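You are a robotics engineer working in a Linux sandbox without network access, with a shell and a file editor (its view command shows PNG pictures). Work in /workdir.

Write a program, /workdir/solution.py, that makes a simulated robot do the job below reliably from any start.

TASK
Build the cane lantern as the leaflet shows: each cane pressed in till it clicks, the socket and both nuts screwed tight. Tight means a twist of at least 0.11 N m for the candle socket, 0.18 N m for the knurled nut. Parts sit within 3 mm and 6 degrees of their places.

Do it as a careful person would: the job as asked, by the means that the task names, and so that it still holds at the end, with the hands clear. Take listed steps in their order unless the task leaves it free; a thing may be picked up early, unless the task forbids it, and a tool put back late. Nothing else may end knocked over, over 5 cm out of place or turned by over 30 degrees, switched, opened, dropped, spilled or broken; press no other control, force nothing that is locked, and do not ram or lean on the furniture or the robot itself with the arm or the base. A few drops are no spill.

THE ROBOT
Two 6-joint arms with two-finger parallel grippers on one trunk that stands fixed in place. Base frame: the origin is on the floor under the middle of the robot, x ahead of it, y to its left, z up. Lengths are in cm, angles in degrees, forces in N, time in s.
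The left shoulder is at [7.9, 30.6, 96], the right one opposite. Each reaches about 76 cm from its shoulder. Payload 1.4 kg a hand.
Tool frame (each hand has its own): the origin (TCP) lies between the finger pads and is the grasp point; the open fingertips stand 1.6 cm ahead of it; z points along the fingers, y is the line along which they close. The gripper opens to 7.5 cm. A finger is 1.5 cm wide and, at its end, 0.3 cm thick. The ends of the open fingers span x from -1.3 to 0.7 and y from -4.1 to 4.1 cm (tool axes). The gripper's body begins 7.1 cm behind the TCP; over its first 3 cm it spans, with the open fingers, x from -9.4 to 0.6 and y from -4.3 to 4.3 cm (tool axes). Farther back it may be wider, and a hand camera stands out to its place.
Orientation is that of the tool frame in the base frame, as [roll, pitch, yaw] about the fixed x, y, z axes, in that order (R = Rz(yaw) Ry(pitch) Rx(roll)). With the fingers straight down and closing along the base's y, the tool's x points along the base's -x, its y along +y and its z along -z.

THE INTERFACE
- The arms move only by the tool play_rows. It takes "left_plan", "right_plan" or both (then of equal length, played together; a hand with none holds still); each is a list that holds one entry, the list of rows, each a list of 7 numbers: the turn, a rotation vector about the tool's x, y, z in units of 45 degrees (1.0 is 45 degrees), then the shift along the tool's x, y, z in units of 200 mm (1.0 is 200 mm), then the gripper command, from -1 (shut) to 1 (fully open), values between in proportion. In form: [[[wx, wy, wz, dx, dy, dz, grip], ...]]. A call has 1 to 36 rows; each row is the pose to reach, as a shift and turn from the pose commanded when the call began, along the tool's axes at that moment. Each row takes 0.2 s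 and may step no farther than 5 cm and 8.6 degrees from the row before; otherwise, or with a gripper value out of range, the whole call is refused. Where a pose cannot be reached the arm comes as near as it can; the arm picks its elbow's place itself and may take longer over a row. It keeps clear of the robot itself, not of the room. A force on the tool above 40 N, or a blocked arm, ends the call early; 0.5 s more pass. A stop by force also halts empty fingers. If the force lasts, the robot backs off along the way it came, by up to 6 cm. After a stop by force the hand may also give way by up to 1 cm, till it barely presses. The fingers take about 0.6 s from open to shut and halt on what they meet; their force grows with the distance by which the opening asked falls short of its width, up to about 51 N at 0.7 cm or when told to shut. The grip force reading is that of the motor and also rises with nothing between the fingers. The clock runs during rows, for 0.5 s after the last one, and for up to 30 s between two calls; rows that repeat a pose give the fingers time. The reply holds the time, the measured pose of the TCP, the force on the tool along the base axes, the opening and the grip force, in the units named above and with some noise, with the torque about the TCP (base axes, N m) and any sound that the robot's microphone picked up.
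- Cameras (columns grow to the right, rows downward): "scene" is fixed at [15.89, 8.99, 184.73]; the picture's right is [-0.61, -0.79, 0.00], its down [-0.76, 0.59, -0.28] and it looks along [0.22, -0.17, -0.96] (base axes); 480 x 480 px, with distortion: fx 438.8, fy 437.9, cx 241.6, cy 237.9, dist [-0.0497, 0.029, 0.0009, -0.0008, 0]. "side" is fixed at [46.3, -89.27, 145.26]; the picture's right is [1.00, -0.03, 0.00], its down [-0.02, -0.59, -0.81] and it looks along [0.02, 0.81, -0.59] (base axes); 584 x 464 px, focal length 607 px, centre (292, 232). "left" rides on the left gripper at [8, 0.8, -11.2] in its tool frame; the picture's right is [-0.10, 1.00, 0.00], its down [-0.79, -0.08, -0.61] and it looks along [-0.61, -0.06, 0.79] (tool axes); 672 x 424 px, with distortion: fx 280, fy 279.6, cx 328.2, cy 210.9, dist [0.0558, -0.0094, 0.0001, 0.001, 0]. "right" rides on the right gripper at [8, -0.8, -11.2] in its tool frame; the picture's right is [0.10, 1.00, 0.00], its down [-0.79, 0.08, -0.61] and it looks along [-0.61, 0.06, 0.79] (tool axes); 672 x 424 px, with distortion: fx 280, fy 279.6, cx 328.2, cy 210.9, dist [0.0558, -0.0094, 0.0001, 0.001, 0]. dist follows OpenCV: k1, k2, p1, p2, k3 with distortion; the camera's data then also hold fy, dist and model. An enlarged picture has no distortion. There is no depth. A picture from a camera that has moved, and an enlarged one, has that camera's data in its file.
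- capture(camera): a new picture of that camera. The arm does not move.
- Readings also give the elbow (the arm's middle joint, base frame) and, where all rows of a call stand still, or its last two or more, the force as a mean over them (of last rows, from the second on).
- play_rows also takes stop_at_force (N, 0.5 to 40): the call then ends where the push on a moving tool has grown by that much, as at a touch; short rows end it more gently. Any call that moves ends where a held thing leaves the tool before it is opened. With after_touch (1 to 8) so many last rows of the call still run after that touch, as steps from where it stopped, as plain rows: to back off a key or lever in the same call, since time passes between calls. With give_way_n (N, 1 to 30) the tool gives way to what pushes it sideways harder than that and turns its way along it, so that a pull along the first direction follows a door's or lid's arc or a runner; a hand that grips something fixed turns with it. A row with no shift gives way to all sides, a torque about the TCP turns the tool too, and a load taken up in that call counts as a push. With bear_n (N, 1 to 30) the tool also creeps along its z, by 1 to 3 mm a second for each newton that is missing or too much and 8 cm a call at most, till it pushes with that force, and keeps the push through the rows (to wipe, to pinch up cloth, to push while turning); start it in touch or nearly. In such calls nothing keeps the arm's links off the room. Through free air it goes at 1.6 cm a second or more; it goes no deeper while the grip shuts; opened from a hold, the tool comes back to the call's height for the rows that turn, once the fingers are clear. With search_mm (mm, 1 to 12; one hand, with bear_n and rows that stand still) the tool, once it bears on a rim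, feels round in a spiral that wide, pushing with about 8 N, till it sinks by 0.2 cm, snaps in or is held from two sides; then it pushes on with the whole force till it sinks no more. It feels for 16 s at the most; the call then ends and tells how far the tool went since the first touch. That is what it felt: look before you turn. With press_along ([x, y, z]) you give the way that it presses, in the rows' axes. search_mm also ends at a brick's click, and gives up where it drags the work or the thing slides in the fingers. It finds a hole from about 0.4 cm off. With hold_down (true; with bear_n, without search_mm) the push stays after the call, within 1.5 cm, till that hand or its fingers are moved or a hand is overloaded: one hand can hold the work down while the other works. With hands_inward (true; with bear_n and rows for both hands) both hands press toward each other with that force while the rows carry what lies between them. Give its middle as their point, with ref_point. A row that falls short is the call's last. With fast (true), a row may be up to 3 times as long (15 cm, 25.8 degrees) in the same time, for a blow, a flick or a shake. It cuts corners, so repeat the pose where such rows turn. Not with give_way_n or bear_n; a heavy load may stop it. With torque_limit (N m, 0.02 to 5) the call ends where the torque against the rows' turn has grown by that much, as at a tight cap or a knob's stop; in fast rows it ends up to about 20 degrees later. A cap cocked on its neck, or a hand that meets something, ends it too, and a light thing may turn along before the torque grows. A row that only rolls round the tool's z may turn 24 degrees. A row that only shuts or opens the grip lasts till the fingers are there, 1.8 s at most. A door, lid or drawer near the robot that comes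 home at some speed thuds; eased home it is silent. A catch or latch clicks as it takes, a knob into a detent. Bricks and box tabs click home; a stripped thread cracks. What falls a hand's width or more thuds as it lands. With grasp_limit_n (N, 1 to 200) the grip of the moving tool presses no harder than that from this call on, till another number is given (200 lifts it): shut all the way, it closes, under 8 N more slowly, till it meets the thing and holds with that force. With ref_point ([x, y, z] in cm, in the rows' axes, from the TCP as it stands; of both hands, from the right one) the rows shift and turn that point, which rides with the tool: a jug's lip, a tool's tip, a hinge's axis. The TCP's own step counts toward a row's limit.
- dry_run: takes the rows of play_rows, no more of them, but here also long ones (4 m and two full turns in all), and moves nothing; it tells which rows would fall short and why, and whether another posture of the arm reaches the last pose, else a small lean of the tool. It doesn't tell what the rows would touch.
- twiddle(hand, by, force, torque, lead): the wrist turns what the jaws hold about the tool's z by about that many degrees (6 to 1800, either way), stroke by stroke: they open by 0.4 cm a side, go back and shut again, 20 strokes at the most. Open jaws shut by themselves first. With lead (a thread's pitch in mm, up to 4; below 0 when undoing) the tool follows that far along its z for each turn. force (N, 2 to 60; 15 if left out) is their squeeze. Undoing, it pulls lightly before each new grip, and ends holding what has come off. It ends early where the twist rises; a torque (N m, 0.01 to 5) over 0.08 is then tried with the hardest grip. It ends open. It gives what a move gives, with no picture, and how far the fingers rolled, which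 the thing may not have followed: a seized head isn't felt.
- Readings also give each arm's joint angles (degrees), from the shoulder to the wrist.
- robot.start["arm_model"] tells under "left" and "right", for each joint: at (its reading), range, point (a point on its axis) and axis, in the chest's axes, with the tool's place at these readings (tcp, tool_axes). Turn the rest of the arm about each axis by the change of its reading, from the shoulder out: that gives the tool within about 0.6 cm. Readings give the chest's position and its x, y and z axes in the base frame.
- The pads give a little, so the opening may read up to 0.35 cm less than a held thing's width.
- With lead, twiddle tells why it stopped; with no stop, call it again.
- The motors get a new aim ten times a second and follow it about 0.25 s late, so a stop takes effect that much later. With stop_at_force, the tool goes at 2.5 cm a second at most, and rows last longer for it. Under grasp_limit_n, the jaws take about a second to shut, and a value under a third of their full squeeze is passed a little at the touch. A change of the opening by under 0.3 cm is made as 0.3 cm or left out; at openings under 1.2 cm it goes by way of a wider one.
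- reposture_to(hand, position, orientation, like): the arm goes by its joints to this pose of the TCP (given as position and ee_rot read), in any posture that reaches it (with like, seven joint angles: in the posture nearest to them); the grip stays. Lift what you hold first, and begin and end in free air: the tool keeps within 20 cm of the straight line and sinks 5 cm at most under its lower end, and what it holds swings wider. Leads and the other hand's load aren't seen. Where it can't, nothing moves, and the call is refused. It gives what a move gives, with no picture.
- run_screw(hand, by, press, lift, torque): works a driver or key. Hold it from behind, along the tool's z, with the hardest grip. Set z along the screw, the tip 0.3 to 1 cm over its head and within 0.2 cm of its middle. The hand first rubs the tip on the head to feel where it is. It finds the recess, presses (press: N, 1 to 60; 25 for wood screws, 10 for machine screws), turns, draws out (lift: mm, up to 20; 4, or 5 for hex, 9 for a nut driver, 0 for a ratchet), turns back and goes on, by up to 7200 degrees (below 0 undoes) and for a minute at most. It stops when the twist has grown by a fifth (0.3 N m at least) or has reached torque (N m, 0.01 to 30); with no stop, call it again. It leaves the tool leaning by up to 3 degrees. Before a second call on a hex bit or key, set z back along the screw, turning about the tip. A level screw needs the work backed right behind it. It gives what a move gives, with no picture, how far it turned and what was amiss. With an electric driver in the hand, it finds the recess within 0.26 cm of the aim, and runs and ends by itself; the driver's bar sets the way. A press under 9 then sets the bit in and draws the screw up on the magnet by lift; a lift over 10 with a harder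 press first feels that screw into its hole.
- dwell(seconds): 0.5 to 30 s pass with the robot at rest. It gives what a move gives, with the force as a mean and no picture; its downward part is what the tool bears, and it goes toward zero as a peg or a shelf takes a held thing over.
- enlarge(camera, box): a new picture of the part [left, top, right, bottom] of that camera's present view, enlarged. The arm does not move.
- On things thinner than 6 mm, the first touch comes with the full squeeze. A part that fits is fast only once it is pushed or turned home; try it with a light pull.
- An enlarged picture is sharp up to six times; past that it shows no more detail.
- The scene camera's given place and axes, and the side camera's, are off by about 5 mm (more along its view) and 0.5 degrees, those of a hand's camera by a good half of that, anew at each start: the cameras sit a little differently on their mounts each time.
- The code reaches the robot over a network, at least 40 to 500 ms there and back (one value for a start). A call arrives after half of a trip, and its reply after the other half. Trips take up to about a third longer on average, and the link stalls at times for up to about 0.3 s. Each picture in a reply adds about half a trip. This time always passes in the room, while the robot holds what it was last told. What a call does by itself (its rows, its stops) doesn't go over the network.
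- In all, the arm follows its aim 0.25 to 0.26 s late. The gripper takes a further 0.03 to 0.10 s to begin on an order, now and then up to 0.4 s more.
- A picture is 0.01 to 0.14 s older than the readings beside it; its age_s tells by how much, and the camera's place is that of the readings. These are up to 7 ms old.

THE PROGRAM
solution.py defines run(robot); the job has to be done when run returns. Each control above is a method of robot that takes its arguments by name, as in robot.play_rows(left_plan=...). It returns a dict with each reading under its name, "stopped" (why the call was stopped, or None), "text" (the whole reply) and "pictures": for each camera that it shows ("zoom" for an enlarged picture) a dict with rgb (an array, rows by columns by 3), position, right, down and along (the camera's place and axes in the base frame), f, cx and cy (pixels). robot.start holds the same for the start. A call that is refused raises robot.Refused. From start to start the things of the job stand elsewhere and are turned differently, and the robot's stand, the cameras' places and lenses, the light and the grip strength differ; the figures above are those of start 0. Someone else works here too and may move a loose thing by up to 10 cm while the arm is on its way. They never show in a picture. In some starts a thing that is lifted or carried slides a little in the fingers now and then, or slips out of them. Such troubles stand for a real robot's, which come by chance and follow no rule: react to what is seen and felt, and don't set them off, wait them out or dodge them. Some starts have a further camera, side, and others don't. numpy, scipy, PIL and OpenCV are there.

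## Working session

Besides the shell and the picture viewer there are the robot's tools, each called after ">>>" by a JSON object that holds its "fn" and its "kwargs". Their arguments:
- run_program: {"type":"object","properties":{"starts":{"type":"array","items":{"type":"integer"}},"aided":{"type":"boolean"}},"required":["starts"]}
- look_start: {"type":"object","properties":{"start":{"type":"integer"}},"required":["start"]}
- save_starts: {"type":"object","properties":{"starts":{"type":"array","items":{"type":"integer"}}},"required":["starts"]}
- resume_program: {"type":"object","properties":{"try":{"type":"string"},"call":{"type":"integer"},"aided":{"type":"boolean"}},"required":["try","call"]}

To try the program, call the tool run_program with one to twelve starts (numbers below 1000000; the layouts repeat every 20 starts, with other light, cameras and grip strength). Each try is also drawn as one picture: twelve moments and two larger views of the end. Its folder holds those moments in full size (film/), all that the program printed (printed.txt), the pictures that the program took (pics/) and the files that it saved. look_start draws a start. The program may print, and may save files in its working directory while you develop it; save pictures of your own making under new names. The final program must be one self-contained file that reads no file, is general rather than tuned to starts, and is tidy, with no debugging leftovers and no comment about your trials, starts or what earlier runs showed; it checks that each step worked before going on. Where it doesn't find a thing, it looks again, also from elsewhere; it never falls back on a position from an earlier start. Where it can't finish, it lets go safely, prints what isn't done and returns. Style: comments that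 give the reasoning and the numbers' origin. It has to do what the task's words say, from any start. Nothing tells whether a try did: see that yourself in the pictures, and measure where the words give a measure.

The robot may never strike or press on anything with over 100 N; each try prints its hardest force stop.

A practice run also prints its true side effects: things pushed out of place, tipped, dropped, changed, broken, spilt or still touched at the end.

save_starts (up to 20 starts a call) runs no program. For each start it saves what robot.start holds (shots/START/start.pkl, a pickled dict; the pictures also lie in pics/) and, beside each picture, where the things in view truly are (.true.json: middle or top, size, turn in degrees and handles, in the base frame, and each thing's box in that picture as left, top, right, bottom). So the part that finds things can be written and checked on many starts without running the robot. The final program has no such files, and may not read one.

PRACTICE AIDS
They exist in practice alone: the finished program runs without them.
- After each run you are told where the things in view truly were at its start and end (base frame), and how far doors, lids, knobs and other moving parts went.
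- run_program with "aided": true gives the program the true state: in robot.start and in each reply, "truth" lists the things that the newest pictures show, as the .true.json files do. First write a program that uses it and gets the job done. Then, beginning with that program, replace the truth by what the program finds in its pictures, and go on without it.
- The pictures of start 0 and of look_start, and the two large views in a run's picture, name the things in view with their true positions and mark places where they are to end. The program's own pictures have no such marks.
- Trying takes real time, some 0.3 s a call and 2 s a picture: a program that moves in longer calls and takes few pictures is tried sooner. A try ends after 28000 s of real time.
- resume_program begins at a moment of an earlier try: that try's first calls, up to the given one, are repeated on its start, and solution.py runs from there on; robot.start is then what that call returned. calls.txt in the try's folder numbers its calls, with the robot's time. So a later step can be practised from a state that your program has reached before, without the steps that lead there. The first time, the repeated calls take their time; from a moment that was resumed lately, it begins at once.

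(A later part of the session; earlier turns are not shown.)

```bash
cd /workdir; cat src/d_fit.py src/e_arm.py
```

```text
# ---------------------------------------------------------------- fitting a part's outline to a picture

def ray_hits(eye, points, barrel, margin):
    """Where the rays from eye through points enter a barrel: 1 at the point itself, inf for a miss."""
    x, y, radius, low, high = barrel[:5]
    start, ray = eye[:2] - [x, y], points - eye
    a, b = np.sum(ray[:, :2] ** 2, 1) + 1e-9, ray[:, :2] @ start
    square = b * b - a * (start @ start - (radius + margin) ** 2)
    half = np.sqrt(np.maximum(square, 0)) / a
    levels = (np.array([[low - margin], [high + margin]]) - eye[2]) / (ray[:, 2] + 1e-9)
    enter, leave = np.maximum(-b / a - half, levels.min(0)), np.minimum(-b / a + half, levels.max(0))
    return np.where((square > 0) & (enter < leave), enter, np.inf)


def block_outline(half, eye):
    """The edges of a block, of these half sizes, that lie between a face that eye sees and one that it does not."""
    middle, axes = half[2] * UP, np.eye(3)
    for axis, first, second in product(range(3), (-1, 1), (-1, 1)):
        faces = np.array([first * axes[axis - 1], second * axes[axis - 2]])
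        facing = faces @ (eye - middle) > np.abs(faces) @ half
        if facing[0] != facing[1]:
            points = middle + faces.sum(0) * half + np.arange(0.2 - half[axis], half[axis], 0.25)[:, None] * axes[axis]
            yield points, 0 * points + axes[axis], 0 * points + faces.sum(0)


def outline(shape, eye):
    """Points on the edges that are seen from eye, with their tangents, outward directions and materials."""
    def circle(x, y, radius, z):
        out = toward(np.linspace(0, 360, int(np.clip(30 * radius, 20, 120)), endpoint=False))
        return [x, y, z] + radius * out, np.cross(UP, out), out

    edges = []
    for index, (x, y, radius, low, high, material) in enumerate(shape.barrels):
        for z, side in ((high, -1), (low, 1)):  # from above, the far half of the top and the near half of the base
            points, along, out = circle(x, y, radius, z)
            seen = side * np.sum((eye - points) * out, 1) > 0
            edges.append((points[seen], along[seen], out[seen], material, index))
        distance = flat_distance(eye, [x, y, 0])
        heights = np.arange(low + 0.1, high, 0.2)[:, None]
        for side in (-1, 1) if distance > radius else ():
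            out = toward(bearing(eye - [x, y, 0]) + side * np.degrees(np.arccos(radius / distance)))
            points = [x, y, 0] + radius * out + heights * UP
            edges.append((points, 0 * points + UP, 0 * points + out, material, index))
    edges += [(*circle(*hole[:4]), hole[4], -1) for hole in shape.holes]
    if shape.block:
        edges += [(*edge, WOOD, -1) for edge in block_outline(np.array(shape.block) / 2, eye)]

    points, along, out = (np.vstack([edge[k] for edge in edges]) for k in range(3))
    materials = np.vstack([np.tile(edge[3], (len(edge[0]), 1)) for edge in edges])
    owner = np.concatenate([np.full(len(edge[0]), edge[4]) for edge in edges])
    seen = np.ones(len(points), bool)
    for index, barrel in enumerate(shape.barrels + shape.screens):
        in_front = ray_hits(eye, points, barrel, 0.1) < 0.96
        alike = (owner >= 0) & np.all(materials == barrel[5], 1) & (ray_hits(eye, points, barrel, 0.05) < np.inf)
        seen &= (owner == index) | ~(in_front | alike)
    return points[seen], along[seen], out[seen], materials[seen]


class Fit:
    """The pose at which a shape matches a picture, starting from a guess that may be reach cm off.

    spread holds how far the pose may be expected to differ from the guess: three shifts and three turns, along
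    and about the axes of the frame `about` (the part's own if none is given).  support is the share of the
    outline in sight that has an edge on it.
    """

    def __init__(self, view, shape, guess, spread, reach, about=None):
        self.view, self.shape, self.guess, self.spread = view, shape, guess, np.array(spread, float)
        self.about = guess if about is None else about
        self.step = np.zeros(6)
        self.scale = view.pixels_per_cm(carried(guess, shape.height / 2 * UP))
        self.support, self.count = 0.0, 0
        if not self.trace():
            return
        span = min(reach, 0.25 + reach / 5)
        if reach > span:
            self.adjust(self.normals @ self.best_shift(reach), np.ones(self.count), reach)
        for span in (span, span, max(span / 2, 0.15), 0.15, 0.1):
            if not self.trace():
                return
            self.adjust(*self.find_edges(span), span / 4)
        if self.trace():
            offsets, weights = self.find_edges(0.2)
            self.on_edge = (weights > 0.5) & (np.abs(offsets) < 0.8 + 0.05 * self.scale)
            self.support = self.on_edge.mean()

    def pose_at(self, step):
        return self.about @ frame(step[:3], rot(step[3:])) @ inv(self.about) @ self.guess

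    @property
    def pose(self):
        return self.pose_at(self.step)

    def trace(self):
        """Project the outline at the present pose; False if too little of it is in sight."""
        view, pose = self.view, self.pose
        points, along, out, materials = outline(self.shape, carried(inv(pose), view.pose[:3, 3]))
        pixels, ahead, outside = (view.project(carried(pose, points + 0.01 * d)) for d in (0, along, out))
        normals = (ahead - pixels)[:, ::-1] * [1, -1]
        normals /= np.linalg.norm(normals, axis=1)[:, None] + 1e-12
        normals *= np.sign(np.sum(normals * (outside - pixels), 1))[:, None]
        seen = view.shows(pixels, 4) & ~view.covered(pixels)
        self.points, self.pixels, self.normals, self.materials = points[seen], pixels[seen], normals[seen], materials[seen]
        self.count = seen.sum()
        return self.count >= 12

    def best_shift(self, reach):
        """The shift in the picture that puts most of the outline on edges, tried in a shrunken copy."""
        shrink = min(1.0, (3 + 8 / reach) / self.scale)
        small = cv2.GaussianBlur(cv2.resize(self.view.tones, None, fx=shrink, fy=shrink, interpolation=cv2.INTER_AREA), (0, 0), 1)
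        steps = np.arange(-int(reach * self.scale * shrink), int(reach * self.scale * shrink) + 1)
        shifts = np.stack(np.meshgrid(steps, steps), -1).reshape(-1, 2)
        places = (self.pixels[:, None] + 0.5) * shrink - 0.5 + shifts
        drop = sampled(small, places - self.normals[:, None]) - sampled(small, places + self.normals[:, None])
        score = np.clip(np.einsum('nsc,nc->ns', drop, self.materials), -0.1, 0.5).mean(0)
        return shifts[np.argmax(score * (1 - 0.1 * np.sum(shifts ** 2, 1) / steps[-1] ** 2))] / shrink

    def find_edges(self, span):
        """How many pixels outward of each outline point the clearest edge lies, and a weight for it."""
        blur = max(1.0, 0.025 * self.scale, 0.1 * span * self.scale)
        pitch = blur / 3
        rim = 8  # samples at either end that only feed the smoothing
        half = int(span * self.scale / pitch) + 1
        offsets = np.arange(-half - rim, half + rim + 1) * pitch
        line = self.pixels[:, None] + self.normals[:, None] * offsets[:, None]
        beside = self.normals[:, None, ::-1] * [1, -1] * blur
        tones = np.mean([sampled(self.view.tones, line + k * beside) for k in (-1.5, 0, 1.5)], 0)
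        profile = np.einsum('nsc,nc->ns', tones, self.materials)
        drop = -gaussian_filter1d(profile, 3, order=1)[:, rim:-rim] * 3 * np.hypot(1, 1.4 / blur) * np.sqrt(2 * np.pi)
        offsets = offsets[rim:-rim]
        peak = np.argmax((drop * (1 - 0.5 * (offsets / offsets[-1]) ** 2))[:, 1:-1], 1) + 1
        before, top, after = (drop[np.arange(len(peak)), peak + k] for k in (-1, 0, 1))
        between = np.clip((before - after) / np.minimum(2 * (before - 2 * top + after), -1e-9), -1, 1)
        return offsets[peak] + between * pitch, np.clip(top / 0.3, 0, 1) ** 2

    def adjust(self, offsets, weights, tolerance):
        """Move the pose so that the outline goes out by offsets, heeding misses beyond tolerance (cm) less."""
        def misses(step):
            moved = self.view.project(carried(self.pose_at(step), self.points)) - self.pixels
            return (np.sum(moved * self.normals, 1) - offsets) / self.scale

        # Neighbouring points err alike, so the whole outline counts as 20 measurements of 0.03 cm each.
        worth = weights * 20 / self.count / max(0.03, tolerance / 2) ** 2
        for _ in range(4):
            miss = misses(self.step)
            slopes = np.stack([misses(self.step + 0.01 * unit) - miss for unit in np.eye(6)], 1) / 0.01
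            weighted = slopes.T * worth / (1 + (miss / tolerance) ** 2)
            self.step = self.step - np.linalg.solve(weighted @ slopes + np.diag(self.spread ** -2),
                                                    weighted @ miss + self.step / self.spread ** 2)


# ---------------------------------------------------------------- one arm

JOINTS = [0, 1, 3, 4, 5, 6]  # the third of the seven listed joints never moves
SPRINGS = np.radians([80, 80, 80, 10, 10, 10])  # N m per degree that a joint lags, from pressing on a table
MID_POSTURE = np.array([20.0, 35, 85, 55, 90, 0])  # the joint angles over the middle of the table
FULL_OPENING = 7.5
PINCH = np.array([0, 0, 1.0])  # parts are taken with their axis through this point, 0.6 behind the fingertips


def pinching(point, heading, lean):
    """The hand pose that has an upright axis between the pads and the fingers' lowest corner level with point."""
    above = 0.6 * (np.cos(np.radians(lean)) + abs(np.sin(np.radians(lean))))
    return hand_pose(point + above * UP, heading, lean) @ frame(-PINCH)


# A finger in slices: z in the tool frame, x of its back edge (the front edge is at 0.6), and its inner and outer
# faces as distances from the pad.  The ends are from the robot's description, the rest is from pictures.
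FINGER = np.array([[1.6, -0.6, 0.0, 0.3], [-0.7, -2.55, 0.0, 0.7], [-4.9, -6.2, 0.5, 2.2], [-7.1, -9.4, 0.8, 2.4]])


def finger_corners(opening, side, margin):
    return np.array([[x, side * (opening / 2 + y), z + margin] for z, back, inner, outer in FINGER
                     for x in (back - margin, 0.6 + margin) for y in (inner - margin, outer + margin)])


@lru_cache(None)
def hand_points(opening):
    """Points on fingers, body and camera, in the tool frame."""
    points = []
    for z in np.arange(1.6, -7.2, -0.58):
        back, inner, outer = (np.interp(-z, -FINGER[:, 0], FINGER[:, k]) for k in (1, 2, 3))
        points += [[x, side * (opening / 2 + y), z] for x in np.linspace(back, 0.6, 3 + int(-back))
                   for y in (inner, outer) for side in (-1, 1)]
    points += [[x, y, -7.1] for x in np.linspace(-9.4, 0.6, 9) for y in np.linspace(-4.3, 4.3, 8)]
    points += [[x, y, -10.1] for x in (-9.4, 0.6) for y in np.linspace(-4.3, 4.3, 8)]
    points += [[x, y, -11.2] + 1.6 * side * axis for x, y in ((8, -0.8), (8, 0.8)) for axis in np.eye(3) for side in (-1, 1)]
    points += [[x, 0, -11.2] for x in (2, 3.5, 5)]
    return np.array(points)


class Arm:
    """Moves one arm to true poses.

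    The readings are off by some degrees: each joint has an offset that changes slowly with its angle and load.
    Once the offsets and the camera's seat are known, poses are converted between "as read" and "true" both ways.
    """

    def __init__(self, robot, side):
        self.robot, self.side = robot, side
        start, model = robot.start, robot.start['arm_model'][side]
        chest = frame(start['chest position'], squared_up(np.array(start['chest axes']).T))
        self.rest = np.array(model['at'])[JOINTS]
        self.limits = np.array(model['range'], float)[JOINTS]
        self.pivots = carried(chest, np.array(model['point'])[JOINTS])
        self.axes = np.array(model['axis'])[JOINTS] @ chest[:3, :3].T
        self.axes /= np.linalg.norm(self.axes, axis=1)[:, None]
        self.rest_tool = chest @ frame(model['tcp'], squared_up(np.array(model['tool_axes']).T))
        self.shoulder = self.pivots[0]
        self.outward = np.sign(self.shoulder[1])
        self.offset_terms = np.zeros((4, 6))
        self.opening = FULL_OPENING
        self.middle = 0.0  # the y at which the fingers really meet, learned from looking at what they hold
        self.name = None  # the part between the fingers
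        self.load, self.held = None, None  # once it is lifted: its shape, and its pose in the tool frame
        self.origin = None  # the poses of hand and part where it was taken
        self.weight = 0.0
        self.trail = np.zeros(6)
        self.heard = ''
        self.take_readings(start)
        self.command = self.read.copy()
        self.lens = start['pictures'][side]
        # The camera's seat is from the robot's description; the places stated with pictures are some mm off.
        axes = np.array([[-0.098 * self.outward, 0.995, 0], [-0.787, -0.078 * self.outward, -0.612],
                         [-0.609, -0.060 * self.outward, 0.791]])
        self.stated_seat = frame([8, 0.8 * self.outward, -11.2], squared_up(axes.T))
        self.seat = self.stated_seat.copy()

    # Kinematics

    def forward(self, q):
        """The tool's pose, and its Jacobian in cm and degrees per degree."""
        R, t, axes, pivots = np.eye(3), np.zeros(3), [], []
        for axis, pivot, angle in zip(self.axes, self.pivots, q - self.rest):
            axes.append(R @ axis)
            pivots.append(R @ pivot + t)
            turn = rot(axis * angle)
            t, R = t + R @ (pivot - turn @ pivot), R @ turn
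        T = frame(t, R) @ self.rest_tool
        return T, np.vstack([np.radians(np.cross(axes, T[:3, 3] - pivots)).T, np.transpose(axes)])

    def solve(self, T):
        """Joint angles for a pose, and how far (cm, or 3 degrees) they fall short of it."""
        swing = bearing(T[:3, 3] - self.shoulder)
        q = np.r_[swing * self.axes[0, 2], MID_POSTURE[1:]]
        seed, jacobian = self.forward(q)
        q[5] = wrapped(heading_of(T) - heading_of(seed)) * np.sign(jacobian[5, 5])
        weight = np.array([1, 1, 1, 0.35, 0.35, 0.35])
        for _ in range(30):
            q = np.clip(q, *self.limits.T)
            now, jacobian = self.forward(q)
            miss, jacobian = gap_to(now, T) * weight, jacobian * weight[:, None]
            if np.linalg.norm(miss) < 0.003:
                break
            step = np.linalg.solve(jacobian.T @ jacobian + 1e-4 * np.eye(6), jacobian.T @ miss)
            q = q + step * min(1, 25 / np.abs(step).max())
        return q, np.linalg.norm(miss)

    def slack(self, T):
        """Degrees left to the nearest joint stop, less 2 for the model's error; negative out of reach."""
        q, miss = self.solve(T)
        if miss > 0.05:
            return -miss
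        q = q - self.offsets(q)
        room = np.minimum(q - self.limits[:, 0], self.limits[:, 1] - q)
        # The elbow is straight at about 15 degrees, and a nearly straight arm is hard to steer.  The other bounds
        # keep upper arm, forearm and hand off the trunk, as dry runs show it.
        nearest = flat_distance(carried(T, [[8, 0, -11.2], [-9, 0, -8], [0, 0, -20]]), np.zeros(3)).min()
        return min(room.min() - 2, q[2] - 24, 2 * min(66 - q[0], q[1] + 22, 143 - q[2] - max(q[0] - 5, 0) / 2), 4 * (nearest - 19))

    def offset_basis(self, q):
        """What a joint's offset may follow: nothing, its angle (twice), and the lever that gravity has on it."""
        angle = np.radians(q - MID_POSTURE)
        return np.array([np.ones(6), np.sin(angle), np.cos(angle) - 1, 3 * self.forward(q)[1][2]])

    def offsets(self, q):
        return np.sum(self.offset_terms * self.offset_basis(q), 0)

    def as_true(self, read, q):
        return self.forward(q + self.offsets(q))[0] @ inv(self.forward(q)[0]) @ read

    def as_read(self, T):
        q = self.solve(T)[0]
        return self.forward(q - self.offsets(q - self.offsets(q)))[0] @ inv(self.forward(q)[0]) @ T

    def sprung(self, command, force, point):
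        """The command that, with the tool held at the given one, exerts force (N) at a point of the tool frame."""
        q = self.solve(command)[0]
        now, jacobian = self.forward(q)
        moment = np.cross(now[:3, :3] @ point, force)
        torques = (np.degrees(jacobian[:3]).T @ force + jacobian[3:].T @ moment) / 100
        return self.forward(q + torques / SPRINGS)[0] @ inv(now) @ command

    def command_for(self, goal):
        command = self.as_read(goal)
        return command if self.load is None else self.sprung(command, self.weight * UP, self.held[:3, 3])

    # Readings

    def take_readings(self, reply):
        roll, pitch, yaw = reply[self.side + '_ee_rot']
        self.read = frame(reply[self.side + '_position'], rot([0, 0, yaw]) @ rot([0, pitch, 0]) @ rot([roll, 0, 0]))
        self.q = np.array(reply[self.side + '_joint angles'])[JOINTS]
        self.width = reply[self.side + '_width']
        self.twist = reply[self.side + '_moment'][2]
        self.met_twist = 'torque' in (reply.get('stopped') or '')
        self.heard += reply.get('heard') or ''
        self.reply = reply

    @property
    def pose(self):
        return self.as_true(self.read, self.q)

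    def bulk(self):
        """Points on the hand and on what it holds, in the tool frame."""
        points = hand_points(round(max(self.opening, self.width), 1))
        return points if self.load is None else np.vstack([points, carried(self.held, self.load.hull(0))])

    def look(self, points=None):
        """A picture from the hand's camera at its true pose, enlarged round the points if some are given."""
        box = None if points is None else self.view_from(self.pose, self.width).box_round(points)
        if box is None:
            picture = self.robot.capture(camera=self.side)['pictures'][self.side]
        else:
            picture = self.robot.enlarge(camera=self.side, box=box)['pictures']['zoom']
        return self.view_from(self.pose, self.width, picture)

    def view_from(self, pose, opening, picture=None):
        view = View(picture or self.lens, pose @ self.seat)
        view.fingers = [carried(pose, finger_corners(opening, side, 0.2)) for side in (-1, 1)]
        return view

    # Moves

    def play(self, commands, openings=None, **options):
        """Play commands (poses as read), one a row, with the opening asked in each row.  False if it was stopped."""
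        openings = [self.opening] * len(commands) if openings is None else openings
        for first in range(0, len(commands), 36):
            part = commands[first:first + 36]
            steps = [inv(self.command) @ T for T in part]
            rows = [np.r_[rotvec(s[:3, :3]) / 45, s[:3, 3] / 20, 2 * w / FULL_OPENING - 1].tolist()
                    for s, w in zip(steps, openings[first:])]
            self.take_readings(self.robot.play_rows(**{self.side + '_plan': [rows]}, **options))
            self.command, self.opening = part[-1], openings[first + len(part) - 1]
            fell_short = 'out of reach' in self.reply['text'] and np.linalg.norm((self.read - self.command)[:3, 3]) > 1.5
            if self.reply['stopped'] or fell_short:
                self.command = self.read.copy()
                return False
        return True

    @staticmethod
    def line(start, goal, speed):
        """Rows along a straight line, at speed in cm/s; a row lasts 0.2 s and may turn by 8.6 degrees."""
        gap = gap_to(start, goal)
        count = int(max(1, np.ceil(np.linalg.norm(gap[:3]) / (0.2 * speed)), np.ceil(np.linalg.norm(gap[3:]) / 8)))
        return [nudged(start, gap * k / count) for k in range(1, count + 1)]

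    def sweep(self, start, goal, speed):
        """Rows that turn all joints evenly, which keeps clear of their stops, lifted where that way would sag."""
        (a, _), (b, _) = self.solve(start), self.solve(goal)
        ends = [gap_to(self.forward(q)[0], T) for q, T in ((a, start), (b, goal))]
        way = [nudged(self.forward(a + (b - a) * s)[0], ends[0] * (1 - s) + ends[1] * s) for s in np.linspace(0, 1, 201)]
        gaps = np.array([gap_to(*pair) for pair in zip(way, way[1:])])
        effort = np.cumsum(np.maximum(np.linalg.norm(gaps[:, :3], axis=1) / (0.2 * speed), np.linalg.norm(gaps[:, 3:], axis=1) / 7))
        count, rows = int(np.ceil(effort[-1])), []
        for k in 1 + np.searchsorted(effort, effort[-1] * np.arange(1, count) / max(count, 1)):
            sag = np.interp(k, [0, 200], [start[2, 3], goal[2, 3]]) - way[k][2, 3]
            while sag > 0.3 and self.solve(raised(way[k], sag + 0.3))[1] > 0.01:
                sag -= 0.5
            rows.append(raised(way[k], max(sag, 0)))
        return rows + [goal]

    def way_up(self, pose, rise):
        """Poses that lead up from this one, drawn in as far as reach demands."""
        if self.slack(raised(pose, rise)) >= 0:
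            return [raised(pose, rise)]
        inward, way, count = toward(bearing(self.shoulder - pose[:3, 3])), [pose], max(int(np.ceil(rise / 2)), 1)
        for _ in range(count):
            above = raised(way[-1], rise / count)
            drawn_in = (frame(above[:3, 3] + by * inward, above[:3, :3]) for by in np.arange(0, 6, 0.25))
            way.append(next((T for T in drawn_in if self.slack(T) >= 0), above))
        return way[1:]

    def run_rows(self, commands):
        if not self.play(commands):
            raise Setback('a move was cut short')

    def move(self, *goals, speed=16.0, opening=None):
        """Go through true poses and let the arm come to rest.  Short or upright stretches are straight."""
        rows = [self.command]
        for goal in map(self.command_for, goals):
            gap = gap_to(rows[-1], goal)
            straight = np.linalg.norm(gap[:2]) < 4 and np.linalg.norm(gap[3:]) < 10
            rows += (self.line if straight else self.sweep)(rows[-1], goal, speed)
        if opening is not None:
            self.opening = opening
        self.trail = np.r_[0, 0, 0.25, 0, 0, 0]  # friction keeps a slowly sinking hand this far above its command
        self.run_rows(rows[1:] + rows[-1:] * (2 + int(speed / 6)))

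    @property
    def tip(self):
        """The frame on the tool that is steered: the load's underside, or else the point between the pads."""
        return frame(PINCH) if self.load is None else frame(self.held[:3, 3])

    def aimed(self, goal):
        """The command for a true pose that allows for the way the tool trails its commands."""
        return nudged(self.command_for(goal) @ self.tip, -self.trail) @ inv(self.tip)

    def steer(self, goal, learn=True):
        """A slow, short move.  Returns how far off it ends, and in free air makes up half of that next time:
        the joints stick and slip by about a millimetre, so that a full correction would overshoot."""
        target = self.aimed(goal)
        self.run_rows(self.line(self.command, target, 3) + [target])
        miss = gap_to(goal @ self.tip, self.pose @ self.tip)
        if learn:
            self.trail = self.trail + 0.5 * miss
        return miss[:3]

    def settle(self, goal, aside=0.08, height=np.inf):
        """Steer to a goal again and again till the tool is that close to it."""
        for _ in range(5):
            miss = self.steer(goal)
            if np.linalg.norm(miss[:2]) < aside and abs(miss[2]) < height:
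                break

    def press(self, goal, force):
        """Push the load, which is stopped at goal, straight down with a force in N."""
        target = self.sprung(self.aimed(goal), -force * UP, self.tip[:3, 3])
        self.run_rows(self.line(self.command, target, 3) + [target] * 3)

    def grip(self, opening, force=None):
        options = {} if force is None else {'grasp_limit_n': force}
        self.play([self.command] * 2, [opening] * 2, **options)
```

```bash
cd /workdir; cat src/f_survey.py src/g_bench.py
```

```text
# ---------------------------------------------------------------- finding the parts on the table

class TopView:
    """The table as seen from straight above, pieced together from enlarged pictures of one camera."""

    CELL = 0.25
    LEVEL = 1.2  # drawn for this height above the table, about the middle of the flat parts

    def __init__(self, views, table, shoulders):
        self.eye, self.table = views[0].pose[:3, 3], table
        x, y = np.meshgrid(np.arange(15, 95, self.CELL), np.arange(-70, 70, self.CELL), indexing='ij')
        self.grid = np.stack([x, y, 0 * x + table + self.LEVEL], -1)
        tones, depth = np.zeros(self.grid.shape, np.float32), np.zeros(x.shape)
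        for view in views:
            pixels = view.project(self.grid)
            inside = np.minimum(pixels, view.size - 1 - pixels).min(-1).clip(0, 10) * view.f[0]
            better = (inside > depth) & ~view.covered(pixels.reshape(-1, 2)).reshape(x.shape)
            tones[better] = sampled(cv2.GaussianBlur(view.tones, (0, 0), 1.0), pixels)[better]
            depth[better] = inside[better]

        middle = (depth > 0) & (np.abs(x - 55) < 18) & (np.abs(y) < 45)  # most of this is bare table
        self.warm, self.green, self.light = np.moveaxis(tones - np.median(tones[middle], 0), -1, 0)
        plain = (depth > 0) & (np.abs(self.warm) < 0.07) & (np.abs(self.green) < 0.04) & (np.abs(self.light) < 0.45)
        _, labels, stats, _ = cv2.connectedComponentsWithStats(self.opened(plain, 1.5), connectivity=4)
        self.top = self.filled(labels == 1 + np.argmax(stats[1:, cv2.CC_STAT_AREA]))
        self.in_sight = depth > 0
        self.timber = (self.warm > 0.35) & self.top
        self.brass = self.timber & (self.green > 0.075)
        self.unclaimed = self.top.copy()
        self.likely = np.min([flat_distance(self.grid, s) for s in shoulders], 0) < 76  # the arms' reach

    def opened(self, mask, size):
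        return cv2.morphologyEx(mask.astype(np.uint8), cv2.MORPH_OPEN, np.ones([int(size / self.CELL) | 1] * 2))

    @staticmethod
    def filled(mask):
        hull = cv2.convexHull(cv2.findNonZero(mask.astype(np.uint8)))
        return cv2.fillConvexPoly(np.zeros(mask.shape, np.uint8), hull, 1) > 0

    def distance_to(self, mask):
        return cv2.distanceTransform((~mask).astype(np.uint8), cv2.DIST_L2, 5) * self.CELL

    def along_ray(self, points, height):
        """Where the camera's rays through these points pass a height above the table."""
        ray = np.asarray(points, float) - self.eye
        return self.eye + ray * (self.table + height - self.eye[2]) / ray[..., 2:]

    def cells(self, points):
        """The (column, row) at which points are drawn."""
        return (self.along_ray(points, self.LEVEL) - self.grid[0, 0])[..., 1::-1] / self.CELL

    def bare(self, points):
        """Whether points at the table's height lie on its top and in front of the leaflet."""
        return sampled((self.top & self.likely).astype(np.float32), self.cells(points)[None])[0]

    def mean_over(self, image, region):
        """At each cell, the mean of the image over a region of offsets (x, y) from it."""
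        span = np.arange(-15, 15.01, self.CELL)
        kernel = region(*np.meshgrid(span, span, indexing='ij')).astype(np.float32)
        return cv2.filter2D(image.astype(np.float32), -1, kernel / kernel.sum(), borderType=cv2.BORDER_CONSTANT)

    def band(self, image, inner, outer):
        return self.mean_over(image, lambda x, y: (np.hypot(x, y) >= inner) & (np.hypot(x, y) < outer))

    def best(self, score, least, shape, height=LEVEL):
        """The place on the table with the highest score, which is then claimed; None if it is under least."""
        score = np.where(self.unclaimed & self.likely, cv2.GaussianBlur(score, (0, 0), 1), -np.inf)
        cell = np.unravel_index(np.argmax(score), score.shape)
        if score[cell] < least:
            return None
        pose = upright(np.r_[self.along_ray(self.grid[cell], height)[:2], self.table])
        self.claim(shape, pose)
        return pose

    def claim(self, shape, pose):
        drawn = np.zeros(self.top.shape, np.uint8)
        for barrel in shape.barrels + shape.screens:
            corners = self.cells(carried(pose, Shape([barrel]).hull(0.5)))
            cv2.fillConvexPoly(drawn, cv2.convexHull(np.int32(np.round(corners))), 1)
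        self.unclaimed &= drawn == 0

    def rack(self, side):
        length, width = np.array(RACK_SIZE) / 2
        inside = self.mean_over(self.timber, lambda x, y: (np.abs(x) < length) & (np.abs(y) < width))
        around = self.mean_over(self.timber, lambda x, y: (np.abs(x) < length + 2) & (np.abs(y) < width + 1.5))
        return self.best(np.where(self.grid[..., 1] * side > 0, 1.5 * inside - around, 0), 0.55, FULL_RACK)

    def foot(self, shape):
        """A wooden disc that is not hollow.  Once the ring is on, that is what shows, and it is drawn larger."""
        height = max(high for _, _, radius, _, high, _ in shape.barrels if radius > RING_BORE) - 0.8
        bore, rim = np.array([RING_BORE, PLATE_RADIUS]) * (1 + height / (self.eye[2] - self.table))
        inside = np.minimum(2 * self.band(self.timber, 0, bore), self.band(self.timber, bore, rim))
        pose = self.best(inside - self.band(self.timber, rim, rim + 1.5), 0.5, Shape(), height)
        if pose is None:
            return None
        posts = (STATIONS[list(POSTS), None] + np.linspace(2.5, 9, 14)[:, None] * UP)
        brass = cv2.GaussianBlur(self.brass.astype(np.float32), (0, 0), 2)
        turned = [pose @ upright(0, yaw) for yaw in range(0, 180, 2)]
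        pose = max(turned, key=lambda T: sampled(brass, self.cells(carried(T, posts))).sum())
        self.claim(shape, pose)
        return pose

    def ring(self):
        timber = self.timber & self.unclaimed
        score = (self.band(timber, RING_BORE, PLATE_RADIUS) - self.band(timber, 0, RING_BORE)
                 - 0.5 * self.band(timber, PLATE_RADIUS, PLATE_RADIUS + 1.5))
        return self.best(score, 0.6, RING, 0.7)

    def leave_out_leaflets(self):
        """The leaflet's drawings pass for parts.  They are the large wooden patches left, and all behind them."""
        timber = cv2.morphologyEx((self.timber & self.unclaimed).astype(np.uint8), cv2.MORPH_CLOSE, np.ones((5, 5)))
        _, labels, stats, _ = cv2.connectedComponentsWithStats(self.opened(timber, 1.0))
        wooden = np.bincount(labels.ravel(), ~self.brass.ravel()) * self.CELL ** 2
        drawings = (wooden > 15)[labels] & (labels > 0)
        self.likely &= self.distance_to(np.logical_or.accumulate(drawings, 0)) > 2.5

    def brass_disc(self, shape, height):
        """A socket or a nut.  The other kit's washer lies between them in size, so the rim must be where it belongs."""
        brass, radius = self.brass & self.unclaimed, shape.radius
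        clear = self.band(self.in_sight & ~brass, radius + 0.2, radius + 0.7)
        return self.best(self.band(brass, 0, radius - 0.1) + clear - 1, 0.55, shape, height)

    def drab(self):
        """The cells that hold no strong colour."""
        return self.distance_to((np.abs(self.warm) > 0.4) | (np.abs(self.green) > 0.07) | ~self.top) > 0.6

    def candle(self):
        """A pale spot that, unlike the leaflet's paper, stands out from the table on every side."""
        pale = self.drab() * (self.warm + 0.15 * self.light.clip(0))
        sides = [self.mean_over(pale, lambda x, y, d=d: np.hypot(x - d[0], y - d[1]) < 0.8)
                 for d in 3 * toward(np.arange(0, 360, 45))]
        return self.best(self.band(pale, 0, 1.9) - np.max(sides, 0), 0.03, CANDLE, CANDLE.height / 2)

    def glass(self):
        """Only its wall shows, faintly green: rings at several heights, each drawn where the camera sees it."""
        usable = self.drab() & self.unclaimed
        tint = usable * self.green.clip(-0.01, 0.03)
        wall, share = (self.band(image, GLASS.radius - 0.5, GLASS.radius) for image in (tint, usable))
        places = [self.cells(self.grid + (z - self.LEVEL) * UP) for z in np.linspace(0.5, 7.1, 7)]
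        wall, share = (np.mean([sampled(image, place) for place in places], 0) for image in (wall, share))
        return self.best(wall / np.maximum(share, 0.6) - self.band(tint, 6, 9), 0.011, GLASS)

    def other_things(self):
        """Barrels over whatever else stands on the table, as tall as the other kit's pegs."""
        odd = self.opened((np.abs(self.warm) > 0.15) & self.unclaimed & (self.distance_to(~self.top) > 1), 1.0)
        lattice = (slice(None, None, 6),) * 2
        return [(x, y, 1.0, self.table, self.table + 10) for x, y, _ in self.grid[lattice][odd[lattice] > 0]]


# ---------------------------------------------------------------- what stands where

SHAPES = {'foot': FOOT, 'ring': RING, 'socket': SOCKET, 'candle': CANDLE, 'glass': GLASS, 'nut': NUT, 'cane': CANE}
LOOSE = ('socket', 'candle', 'glass', 'ring', 'nut 1', 'nut 2')

# How far a thing may differ from where it was noted, as three shifts and three turns.
ANYWHERE = [2, 2, 2, 6, 6, 6]  # seen by an arm that is not calibrated yet
ON_TABLE = [1.5, 1.5, 0.3, 0.3, 0.3, 3]
IN_HAND = [0.2, 0.12, 0.15, 0.7, 2, 1]  # in the tool's axes: the pads leave it free mainly in x and about y
SLID = [0.6, 0.12, 0.6, 0.7, 8, 1]


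def clearance(points, barrels):
    """The least distance from points to barrels (x, y, radius, bottom, top), each taken down to the table."""
    if len(barrels) == 0:
        return np.inf
    aside = flat_distance(points[:, None], barrels[:, :3]) - barrels[:, 2]
    above = points[:, 2:] - barrels[:, 4]
    return (np.hypot(aside.clip(0), above.clip(0)) + np.maximum(aside, above).clip(max=0)).min()


def hidden(eye, points, barrels):
    """The share of points that barrels hide from eye."""
    return np.any([ray_hits(eye, points, barrel, 0) < 1 for barrel in barrels], 0).mean()


def beyond(eye, points, height):
    """Where the rays from eye through points come down to a height."""
    return eye + (points - eye) * (eye[2] - height) / np.maximum(eye[2] - points[:, 2:], 0.1)


def levelled(T, height):
    return upright(np.r_[T[:2, 3], height], bearing(T[:3, 0]))


class Calibration:
    """Least squares over sightings of level plates, for the arms' offsets and camera seats and the plates' poses."""

    # How large each unknown may be.  Per arm: four terms for each joint's offset (the robot's description gives
    # 2 to 6 degrees in all), then the seat's shifts and turns.  Per plate: x, y and yaw.  Last, the table.
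    ARM_SPREAD = np.r_[[0.6, 1.2, 1.2, 2.5, 2, 3.5], [0.7] * 6, [0.5] * 6, [0.4] * 6, [0.3] * 3, [0.35] * 3]
    SPREAD = np.r_[ARM_SPREAD, ARM_SPREAD, [1, 1, 10] * 2, 0.3]

    def __init__(self, arms, plates):
        self.arms, self.surveyed, self.plates = arms, plates, dict(plates)
        self.sightings = []
        self.x = np.zeros(len(self.SPREAD))

    def count(self, arm):
        return sum(sighting[0] is arm for sighting in self.sightings)

    def add(self, arm, name, seen):
        self.sightings.append((arm, name, arm.q, arm.read, seen))
        for _ in range(4):
            normal, pull = np.diag(self.SPREAD ** -2), -self.x / self.SPREAD ** 2
            for sighting in self.sightings:
                miss, slopes = self.linearised(*sighting)
                weighted = slopes.T / np.sqrt(1 + miss @ miss / 20)  # a stray sighting counts for less
                normal, pull = normal + weighted @ slopes, pull + weighted @ miss
            self.x += np.linalg.solve(normal, pull)
            for each, own in zip(self.arms, self.x[:60].reshape(2, 30)):
                each.offset_terms = own[:24].reshape(4, 6).copy()
                each.seat = each.stated_seat @ frame(own[24:27], rot(own[27:]))
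            for plate, (x, y, yaw) in zip(self.surveyed, self.x[60:66].reshape(2, 3)):
                self.plates[plate] = nudged(self.surveyed[plate], np.array([x, y, self.x[66], 0, 0, yaw]))

    def discord(self):
        """The mean square of the sightings' misses, in units of their noise."""
        return np.mean([np.sum(self.linearised(*sighting)[0] ** 2) for sighting in self.sightings])

    def linearised(self, arm, name, q, read, seen):
        """A sighting's miss and its slopes, in units of its noise: 0.2 degrees, and what that makes at its range."""
        tool = arm.as_true(read, q)
        camera = tool @ arm.seat
        plate = camera @ seen

        def at_plate(twists, origin):
            return np.vstack([twists[:3] + np.radians(np.cross(twists[3:].T, plate[:3, 3] - origin)).T, twists[3:]])

        joints = at_plate(arm.forward(q + arm.offsets(q))[1], tool[:3, 3])
        slopes = np.zeros((6, len(self.x)))
        own, its = 30 * self.arms.index(arm), 60 + 3 * list(self.surveyed).index(name)
        slopes[:, own:own + 24] = np.tile(joints, 4) * arm.offset_basis(q).ravel()
        slopes[:, own + 24:own + 30] = at_plate(np.kron(np.eye(2), camera[:3, :3]), camera[:3, 3])
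        slopes[[0, 1, 5, 2], [its, its + 1, its + 2, 66]] = -1
        noise = np.repeat([np.radians(0.2) * np.linalg.norm(seen[:3, 3]), 0.2], 3)
        return gap_to(plate, self.plates[name]) / noise, slopes / noise[:, None]


class Bench:
    """The table and the things on it."""

    def __init__(self, robot, arms):
        self.robot, self.arms = robot, arms
        self.table = 74.0  # a table's usual height; calibrate() measures it
        self.shapes = {name: SHAPES[kind_of(name)] for name in LOOSE}
        self.shapes.update({'foot': FOOT, 'left rack': FULL_RACK, 'right rack': FULL_RACK})  # these change with the work
        self.poses = {}
        self.others = []
        self.top_view = None
        self.scene_error = np.zeros(3)

    def scene_views(self):
        whole = View(self.robot.capture(camera='scene')['pictures']['scene'])
        corners = np.array([[0, 0, 0], [0, 33, 0], [33, 0, 0], [33, 33, 0]])
        boxes = [whole.box_round(corners + [x, y, self.table]) for x in (20, 53) for y in (-66, -33, 0, 33)]
        return [whole] + [View(self.robot.enlarge(camera='scene', box=box)['pictures']['zoom']) for box in boxes if box]

    def read_off(self, views, names, error):
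        """Find the named things in pictures from one place.  Large ones come first, so as to rule them out."""
        top, shift = TopView(views, self.table, [arm.shoulder for arm in self.arms]), np.r_[error, 0, 0, 0]
        for name in set(self.poses) - set(names):
            top.claim(self.shapes[name], nudged(self.poses[name], shift))
        large = {'left rack': lambda: top.rack(1), 'right rack': lambda: top.rack(-1),
                 'foot': lambda: top.foot(self.shapes['foot']), 'ring': top.ring}
        small = {'socket': lambda: top.brass_disc(SOCKET, 1.0), 'nut 1': lambda: top.brass_disc(NUT, 0.8),
                 'nut 2': lambda: top.brass_disc(NUT, 0.8), 'candle': top.candle, 'glass': top.glass}
        found = {name: finder() for name, finder in large.items() if name in names}
        top.leave_out_leaflets()
        found.update({name: finder() for name, finder in small.items() if name in names})
        return top, {name: nudged(T, -shift) for name, T in found.items() if T is not None}

    def survey(self, names):
        """Find things with the scene camera, and those that it does not show with the hands' cameras."""
        for arm in self.arms:
            self.park(arm)
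        self.top_view, found = self.read_off(self.scene_views(), names, self.scene_error)
        self.others = self.top_view.other_things()
        missing = [name for name in names if name not in found]
        for name, pose in found.items():
            self.note_found(name, pose)
        for (reach, swing), arm in product(((26, 35), (38, 10), (38, 50), (26, -15)), self.arms):
            if missing:
                heading = -swing * arm.outward
                self.travel(arm, hand_pose(np.r_[(arm.shoulder + reach * toward(heading))[:2], self.table + 22], heading, 10))
                missing = self.scout(arm, missing)
        if missing:
            raise Lost(missing[0])

    def note_found(self, name, pose):
        if name == 'foot' and name in self.poses:  # from above, the foot looks the same after half a turn
            turn = bearing(pose[:3, 0]) - bearing(self.poses[name][:3, 0])
            pose = pose @ upright(0, wrapped(turn, 180) - turn)
        self.poses[name] = pose

    def scout(self, arm, names):
        """Search a hand camera's whole picture; what it seems to show is checked.  Returns the names still missing."""
        missing = list(names)
        for name, pose in self.read_off([arm.look()], names, np.zeros(3))[1].items():
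            known = dict(self.poses)
            try:
                self.note_found(name, pose)
                self.spot(arm, name, 3.0, 0.7)
                missing.remove(name)
            except Lost:
                self.poses = known
        return missing

    def barrels(self, without=(), near=None):
        """All that a hand has to keep clear of."""
        rows = list(self.others)
        for name, pose in self.poses.items():
            if name not in without:
                for x, y, radius, low, high, _ in self.shapes[name].barrels + self.shapes[name].screens:
                    rows.append((*carried(pose, [x, y, 0])[:2], radius, pose[2, 3] + low, pose[2, 3] + high + 0.2))
        rows = np.array(rows).reshape(-1, 5)
        return rows if near is None else rows[flat_distance(rows[:, :3], near) - rows[:, 2] < 22]

    @contextmanager
    def leaving_out(self, names):
        """For planning as if these things had been taken away."""
        poses, self.poses = self.poses, {name: pose for name, pose in self.poses.items() if name not in names}
        yield
        self.poses = poses

    # Getting about

    def headroom(self):
        return self.barrels()[:, 4].max(initial=self.table + POST_TOP) - self.table + 2

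    def climb(self, arm, pose, room, bulk=None):
        """The way up from a pose till hand and load are room above the table."""
        return arm.way_up(pose, max(self.table + room - carried(pose, arm.bulk() if bulk is None else bulk)[:, 2].min(), 0))

    def travel(self, arm, goal, opening=None):
        """Up, across on the level and down to goal.  An empty hand passes above everything; a load goes as low
        as it can, so that it would not fall far; on the way the soft arm may dip by 1.5 cm."""
        for other in self.arms:
            if other is not arm:
                self.park(other)
        barrels, headroom, bulk = self.barrels(), self.headroom(), arm.bulk()
        least = max(carried(T, bulk)[:, 2].min() for T in (arm.pose, goal)) - self.table
        for room in np.r_[np.arange(least, headroom, 1.5) if arm.load else [], headroom]:
            up, down = self.climb(arm, arm.pose, room), self.climb(arm, goal, room)[::-1]
            if all(clearance(carried(T, bulk), barrels) > 2.3 for T in up[-1:] + arm.sweep(up[-1], down[0], 8)):
                break
        arm.move(*up, up[-1], down[0], speed=12 if arm.load else 18, opening=opening)  # a pause keeps the corner sharp
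        if not np.allclose(down[0], goal):
            arm.move(*down[1:], goal, speed=10)

    def park(self, arm):
        """Out to the side, where the arm hides nothing of the table and leaves the other one room."""
        swing = 70 * arm.outward
        goal = hand_pose(np.r_[(arm.shoulder + 27 * toward(swing))[:2], arm.shoulder[2] + 2], swing, 10)
        if flat_distance(arm.pose[:3, 3], goal[:3, 3]) > 4:
            arm.move(*self.climb(arm, arm.pose, self.headroom()), goal, speed=20)

    def nearest_arm(self, point):
        return min(self.arms, key=lambda arm: flat_distance(arm.shoulder, point))

    # Seeing

    def spot(self, arm, name, reach, least=0.55):
        """Look at a thing with a hand's camera and note where it stands.  reach is how far off it may be."""
        guess = levelled(self.poses[name], self.table)
        view = arm.look(carried(guess, self.shapes[name].hull(reach + 0.5)))
        self.poses[name] = self.best_fit(arm, name, view, guess, ON_TABLE, reach, least).pose

    def best_fit(self, arm, name, view, guess, spread, reach, least):
        """A thing's fit.  If the first is poor, a narrow search follows, since the built lantern's many edges can
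        lead a wide one astray; then foot and ring are tried at other turns."""
        shape, fits = self.shapes[name] + self.screens_round(guess, [name]), []
        if arm.load:
            shape += arm.load.at(carried(inv(guess) @ arm.pose, arm.held[:3, 3])).as_screen()
        turns = {'foot': (-8, 8, -16, 16), 'ring': (-8.6, 8.6)}.get(name, ())
        for yaw, width in [(0, reach), (0, 0.6), (0, 0.3)] + [(yaw, reach) for yaw in turns]:
            fit = Fit(view, shape, guess @ upright(0, yaw), spread, width)
            fits.append(Fit(view, shape, fit.pose, spread, 0.3) if spread is ANYWHERE else fit)
            if fits[-1].support > 0.82:
                break
        fit = max(fits, key=lambda f: f.support)
        if fit.support < least:
            raise Lost(name)
        return fit

    def screens_round(self, pose, without=(), material=NOTHING):
        """What stands round an upright pose, as screens in its frame.  Of a part's own material, they blank its
        outline from behind as well."""
        return Shape(screens=[(*carried(inv(pose), [x, y, pose[2, 3]])[:2], r, low - pose[2, 3], high - pose[2, 3], material)
                              for x, y, r, low, high in self.barrels(without, near=pose[:3, 3])])

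    def backdrop(self, arm, near):
        """A pose of the hand close to this one in which the load is seen against bare table."""
        barrels, bulk, rim = self.barrels(near=near[:3, 3]), arm.bulk(), carried(arm.held, arm.load.hull(0.4, 5))
        lowest = carried(near, bulk)[:, 2].min() - self.table
        shifts = [np.array([x, y, room - lowest]) for x, y, room in product(range(-21, 22, 3), range(-21, 22, 3), (3, 7, 12))]
        best = (np.inf, near)
        for shift in sorted(shifts, key=np.linalg.norm):
            pose, cost = frame(near[:3, 3] + shift, near[:3, :3]), np.linalg.norm(shift) / 80
            if cost > best[0]:
                break
            eye = carried(pose, arm.seat[:3, 3])
            behind = beyond(eye, carried(pose, rim), self.table)
            cost += 1 - self.top_view.bare(behind + self.scene_error).mean()
            if cost < best[0] and clearance(carried(pose, bulk), barrels) > 2:
                cost += hidden(eye, behind, barrels)
                if cost < best[0] and arm.slack(pose) > 3:
                    best = (cost, pose)
        return best[1]

    def look_out(self, name):
        """Find a thing from above everything.  It may be hidden from one side."""
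        point, shape = self.poses[name][:3, 3], self.shapes[name]
        arm = self.nearest_arm(point)
        for pose in self.viewpoints(arm, point, shape, 2):
            self.travel(arm, pose)
            try:
                self.spot(arm, name, 2.5)
                return
            except Lost:
                continue
        raise Lost(name)

    def calibrate(self):
        """Have both arms look at foot and ring from many sides, which tells their errors and the table's height."""
        surveyed = {name: self.poses[name] for name in ('foot', 'ring')}
        calibration = Calibration(self.arms, surveyed)
        for arm in self.arms:
            for name in sorted(surveyed, key=lambda name: flat_distance(surveyed[name][:3, 3], arm.shoulder)):
                failures = 0
                for pose in self.viewpoints(arm, self.poses[name][:3, 3], RING, 7):
                    try:
                        self.travel(arm, pose)
                        self.sight(arm, name, calibration)
                    except Setback:
                        failures += 1
                        if failures > 2:
                            raise
        if calibration.discord() > 12:
            raise Setback('foot or ring was moved while it was being looked at')
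        self.table = self.poses['foot'][2, 3]
        error = np.mean([surveyed[name][:3, 3] - self.poses[name][:3, 3] for name in surveyed], 0)
        self.scene_error += error * [1, 1, 0]
        for name in set(self.poses) - set(surveyed):
            self.poses[name] = nudged(self.poses[name], np.r_[-error, 0, 0, 0])

    def sight(self, arm, name, calibration):
        guess, reach = self.poses[name], 4.5 if calibration.count(arm) < 4 else 2.5
        view = arm.look(carried(guess, self.shapes[name].hull(reach)))
        fit = self.best_fit(arm, name, view, guess, ANYWHERE, reach, 0.7)
        calibration.add(arm, name, inv(view.pose) @ fit.pose)
        self.poses.update(calibration.plates)

    def viewpoints(self, arm, point, shape, count):
        """Poses above everything with a shape at point in plain view: the nearest, then the most unlike postures."""
        rim, options = point + (shape.radius + 0.2) * toward(np.arange(0, 360, 30)), []
        swing, level = bearing(point - arm.shoulder), self.table + self.headroom() + 1
        barrels = [b for b in self.barrels(near=point) if flat_distance(b[:3], point) > max(b[2], shape.radius)]
        for roll, lean, back, higher in product((0, -35, 35, -70, 70), (0, 12, 25, 40), (-4, 2, 8, 14, 20, 26), (0, 8)):
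            pose = hand_pose(point - back * toward(swing + roll / 2), swing + roll, lean)
            pose = raised(pose, level + higher - carried(pose, hand_points(FULL_OPENING))[:, 2].min())
            view = arm.view_from(pose, arm.opening)
            pixels, eye = view.project(rim), view.pose[:3, 3]
            steep = flat_distance(eye, point) < (1.2 if shape.holes else 2) * (eye[2] - point[2])  # or holes close up
            if steep and view.shows(pixels, 25).all() and view.covered(pixels).mean() < 0.3 and arm.slack(pose) > 3:
                options.append((np.linalg.norm(eye - point) + 12 * hidden(eye, rim, barrels), arm.solve(pose)[0], pose))
        options.sort(key=lambda option: option[0])
        options = [option for option in options if option[0] < options[0][0] + 12]
        chosen = options[:1]
        while len(chosen) < min(count, len(options)):
            chosen.append(max(options, key=lambda o: min(np.linalg.norm((o[1] - c[1]) * [1, 1, 1, 1, 1, 0.5]) for c in chosen)))
        return [pose for _, _, pose in sorted(chosen, key=lambda c: (c is not chosen[0], c[1][5]))]
```

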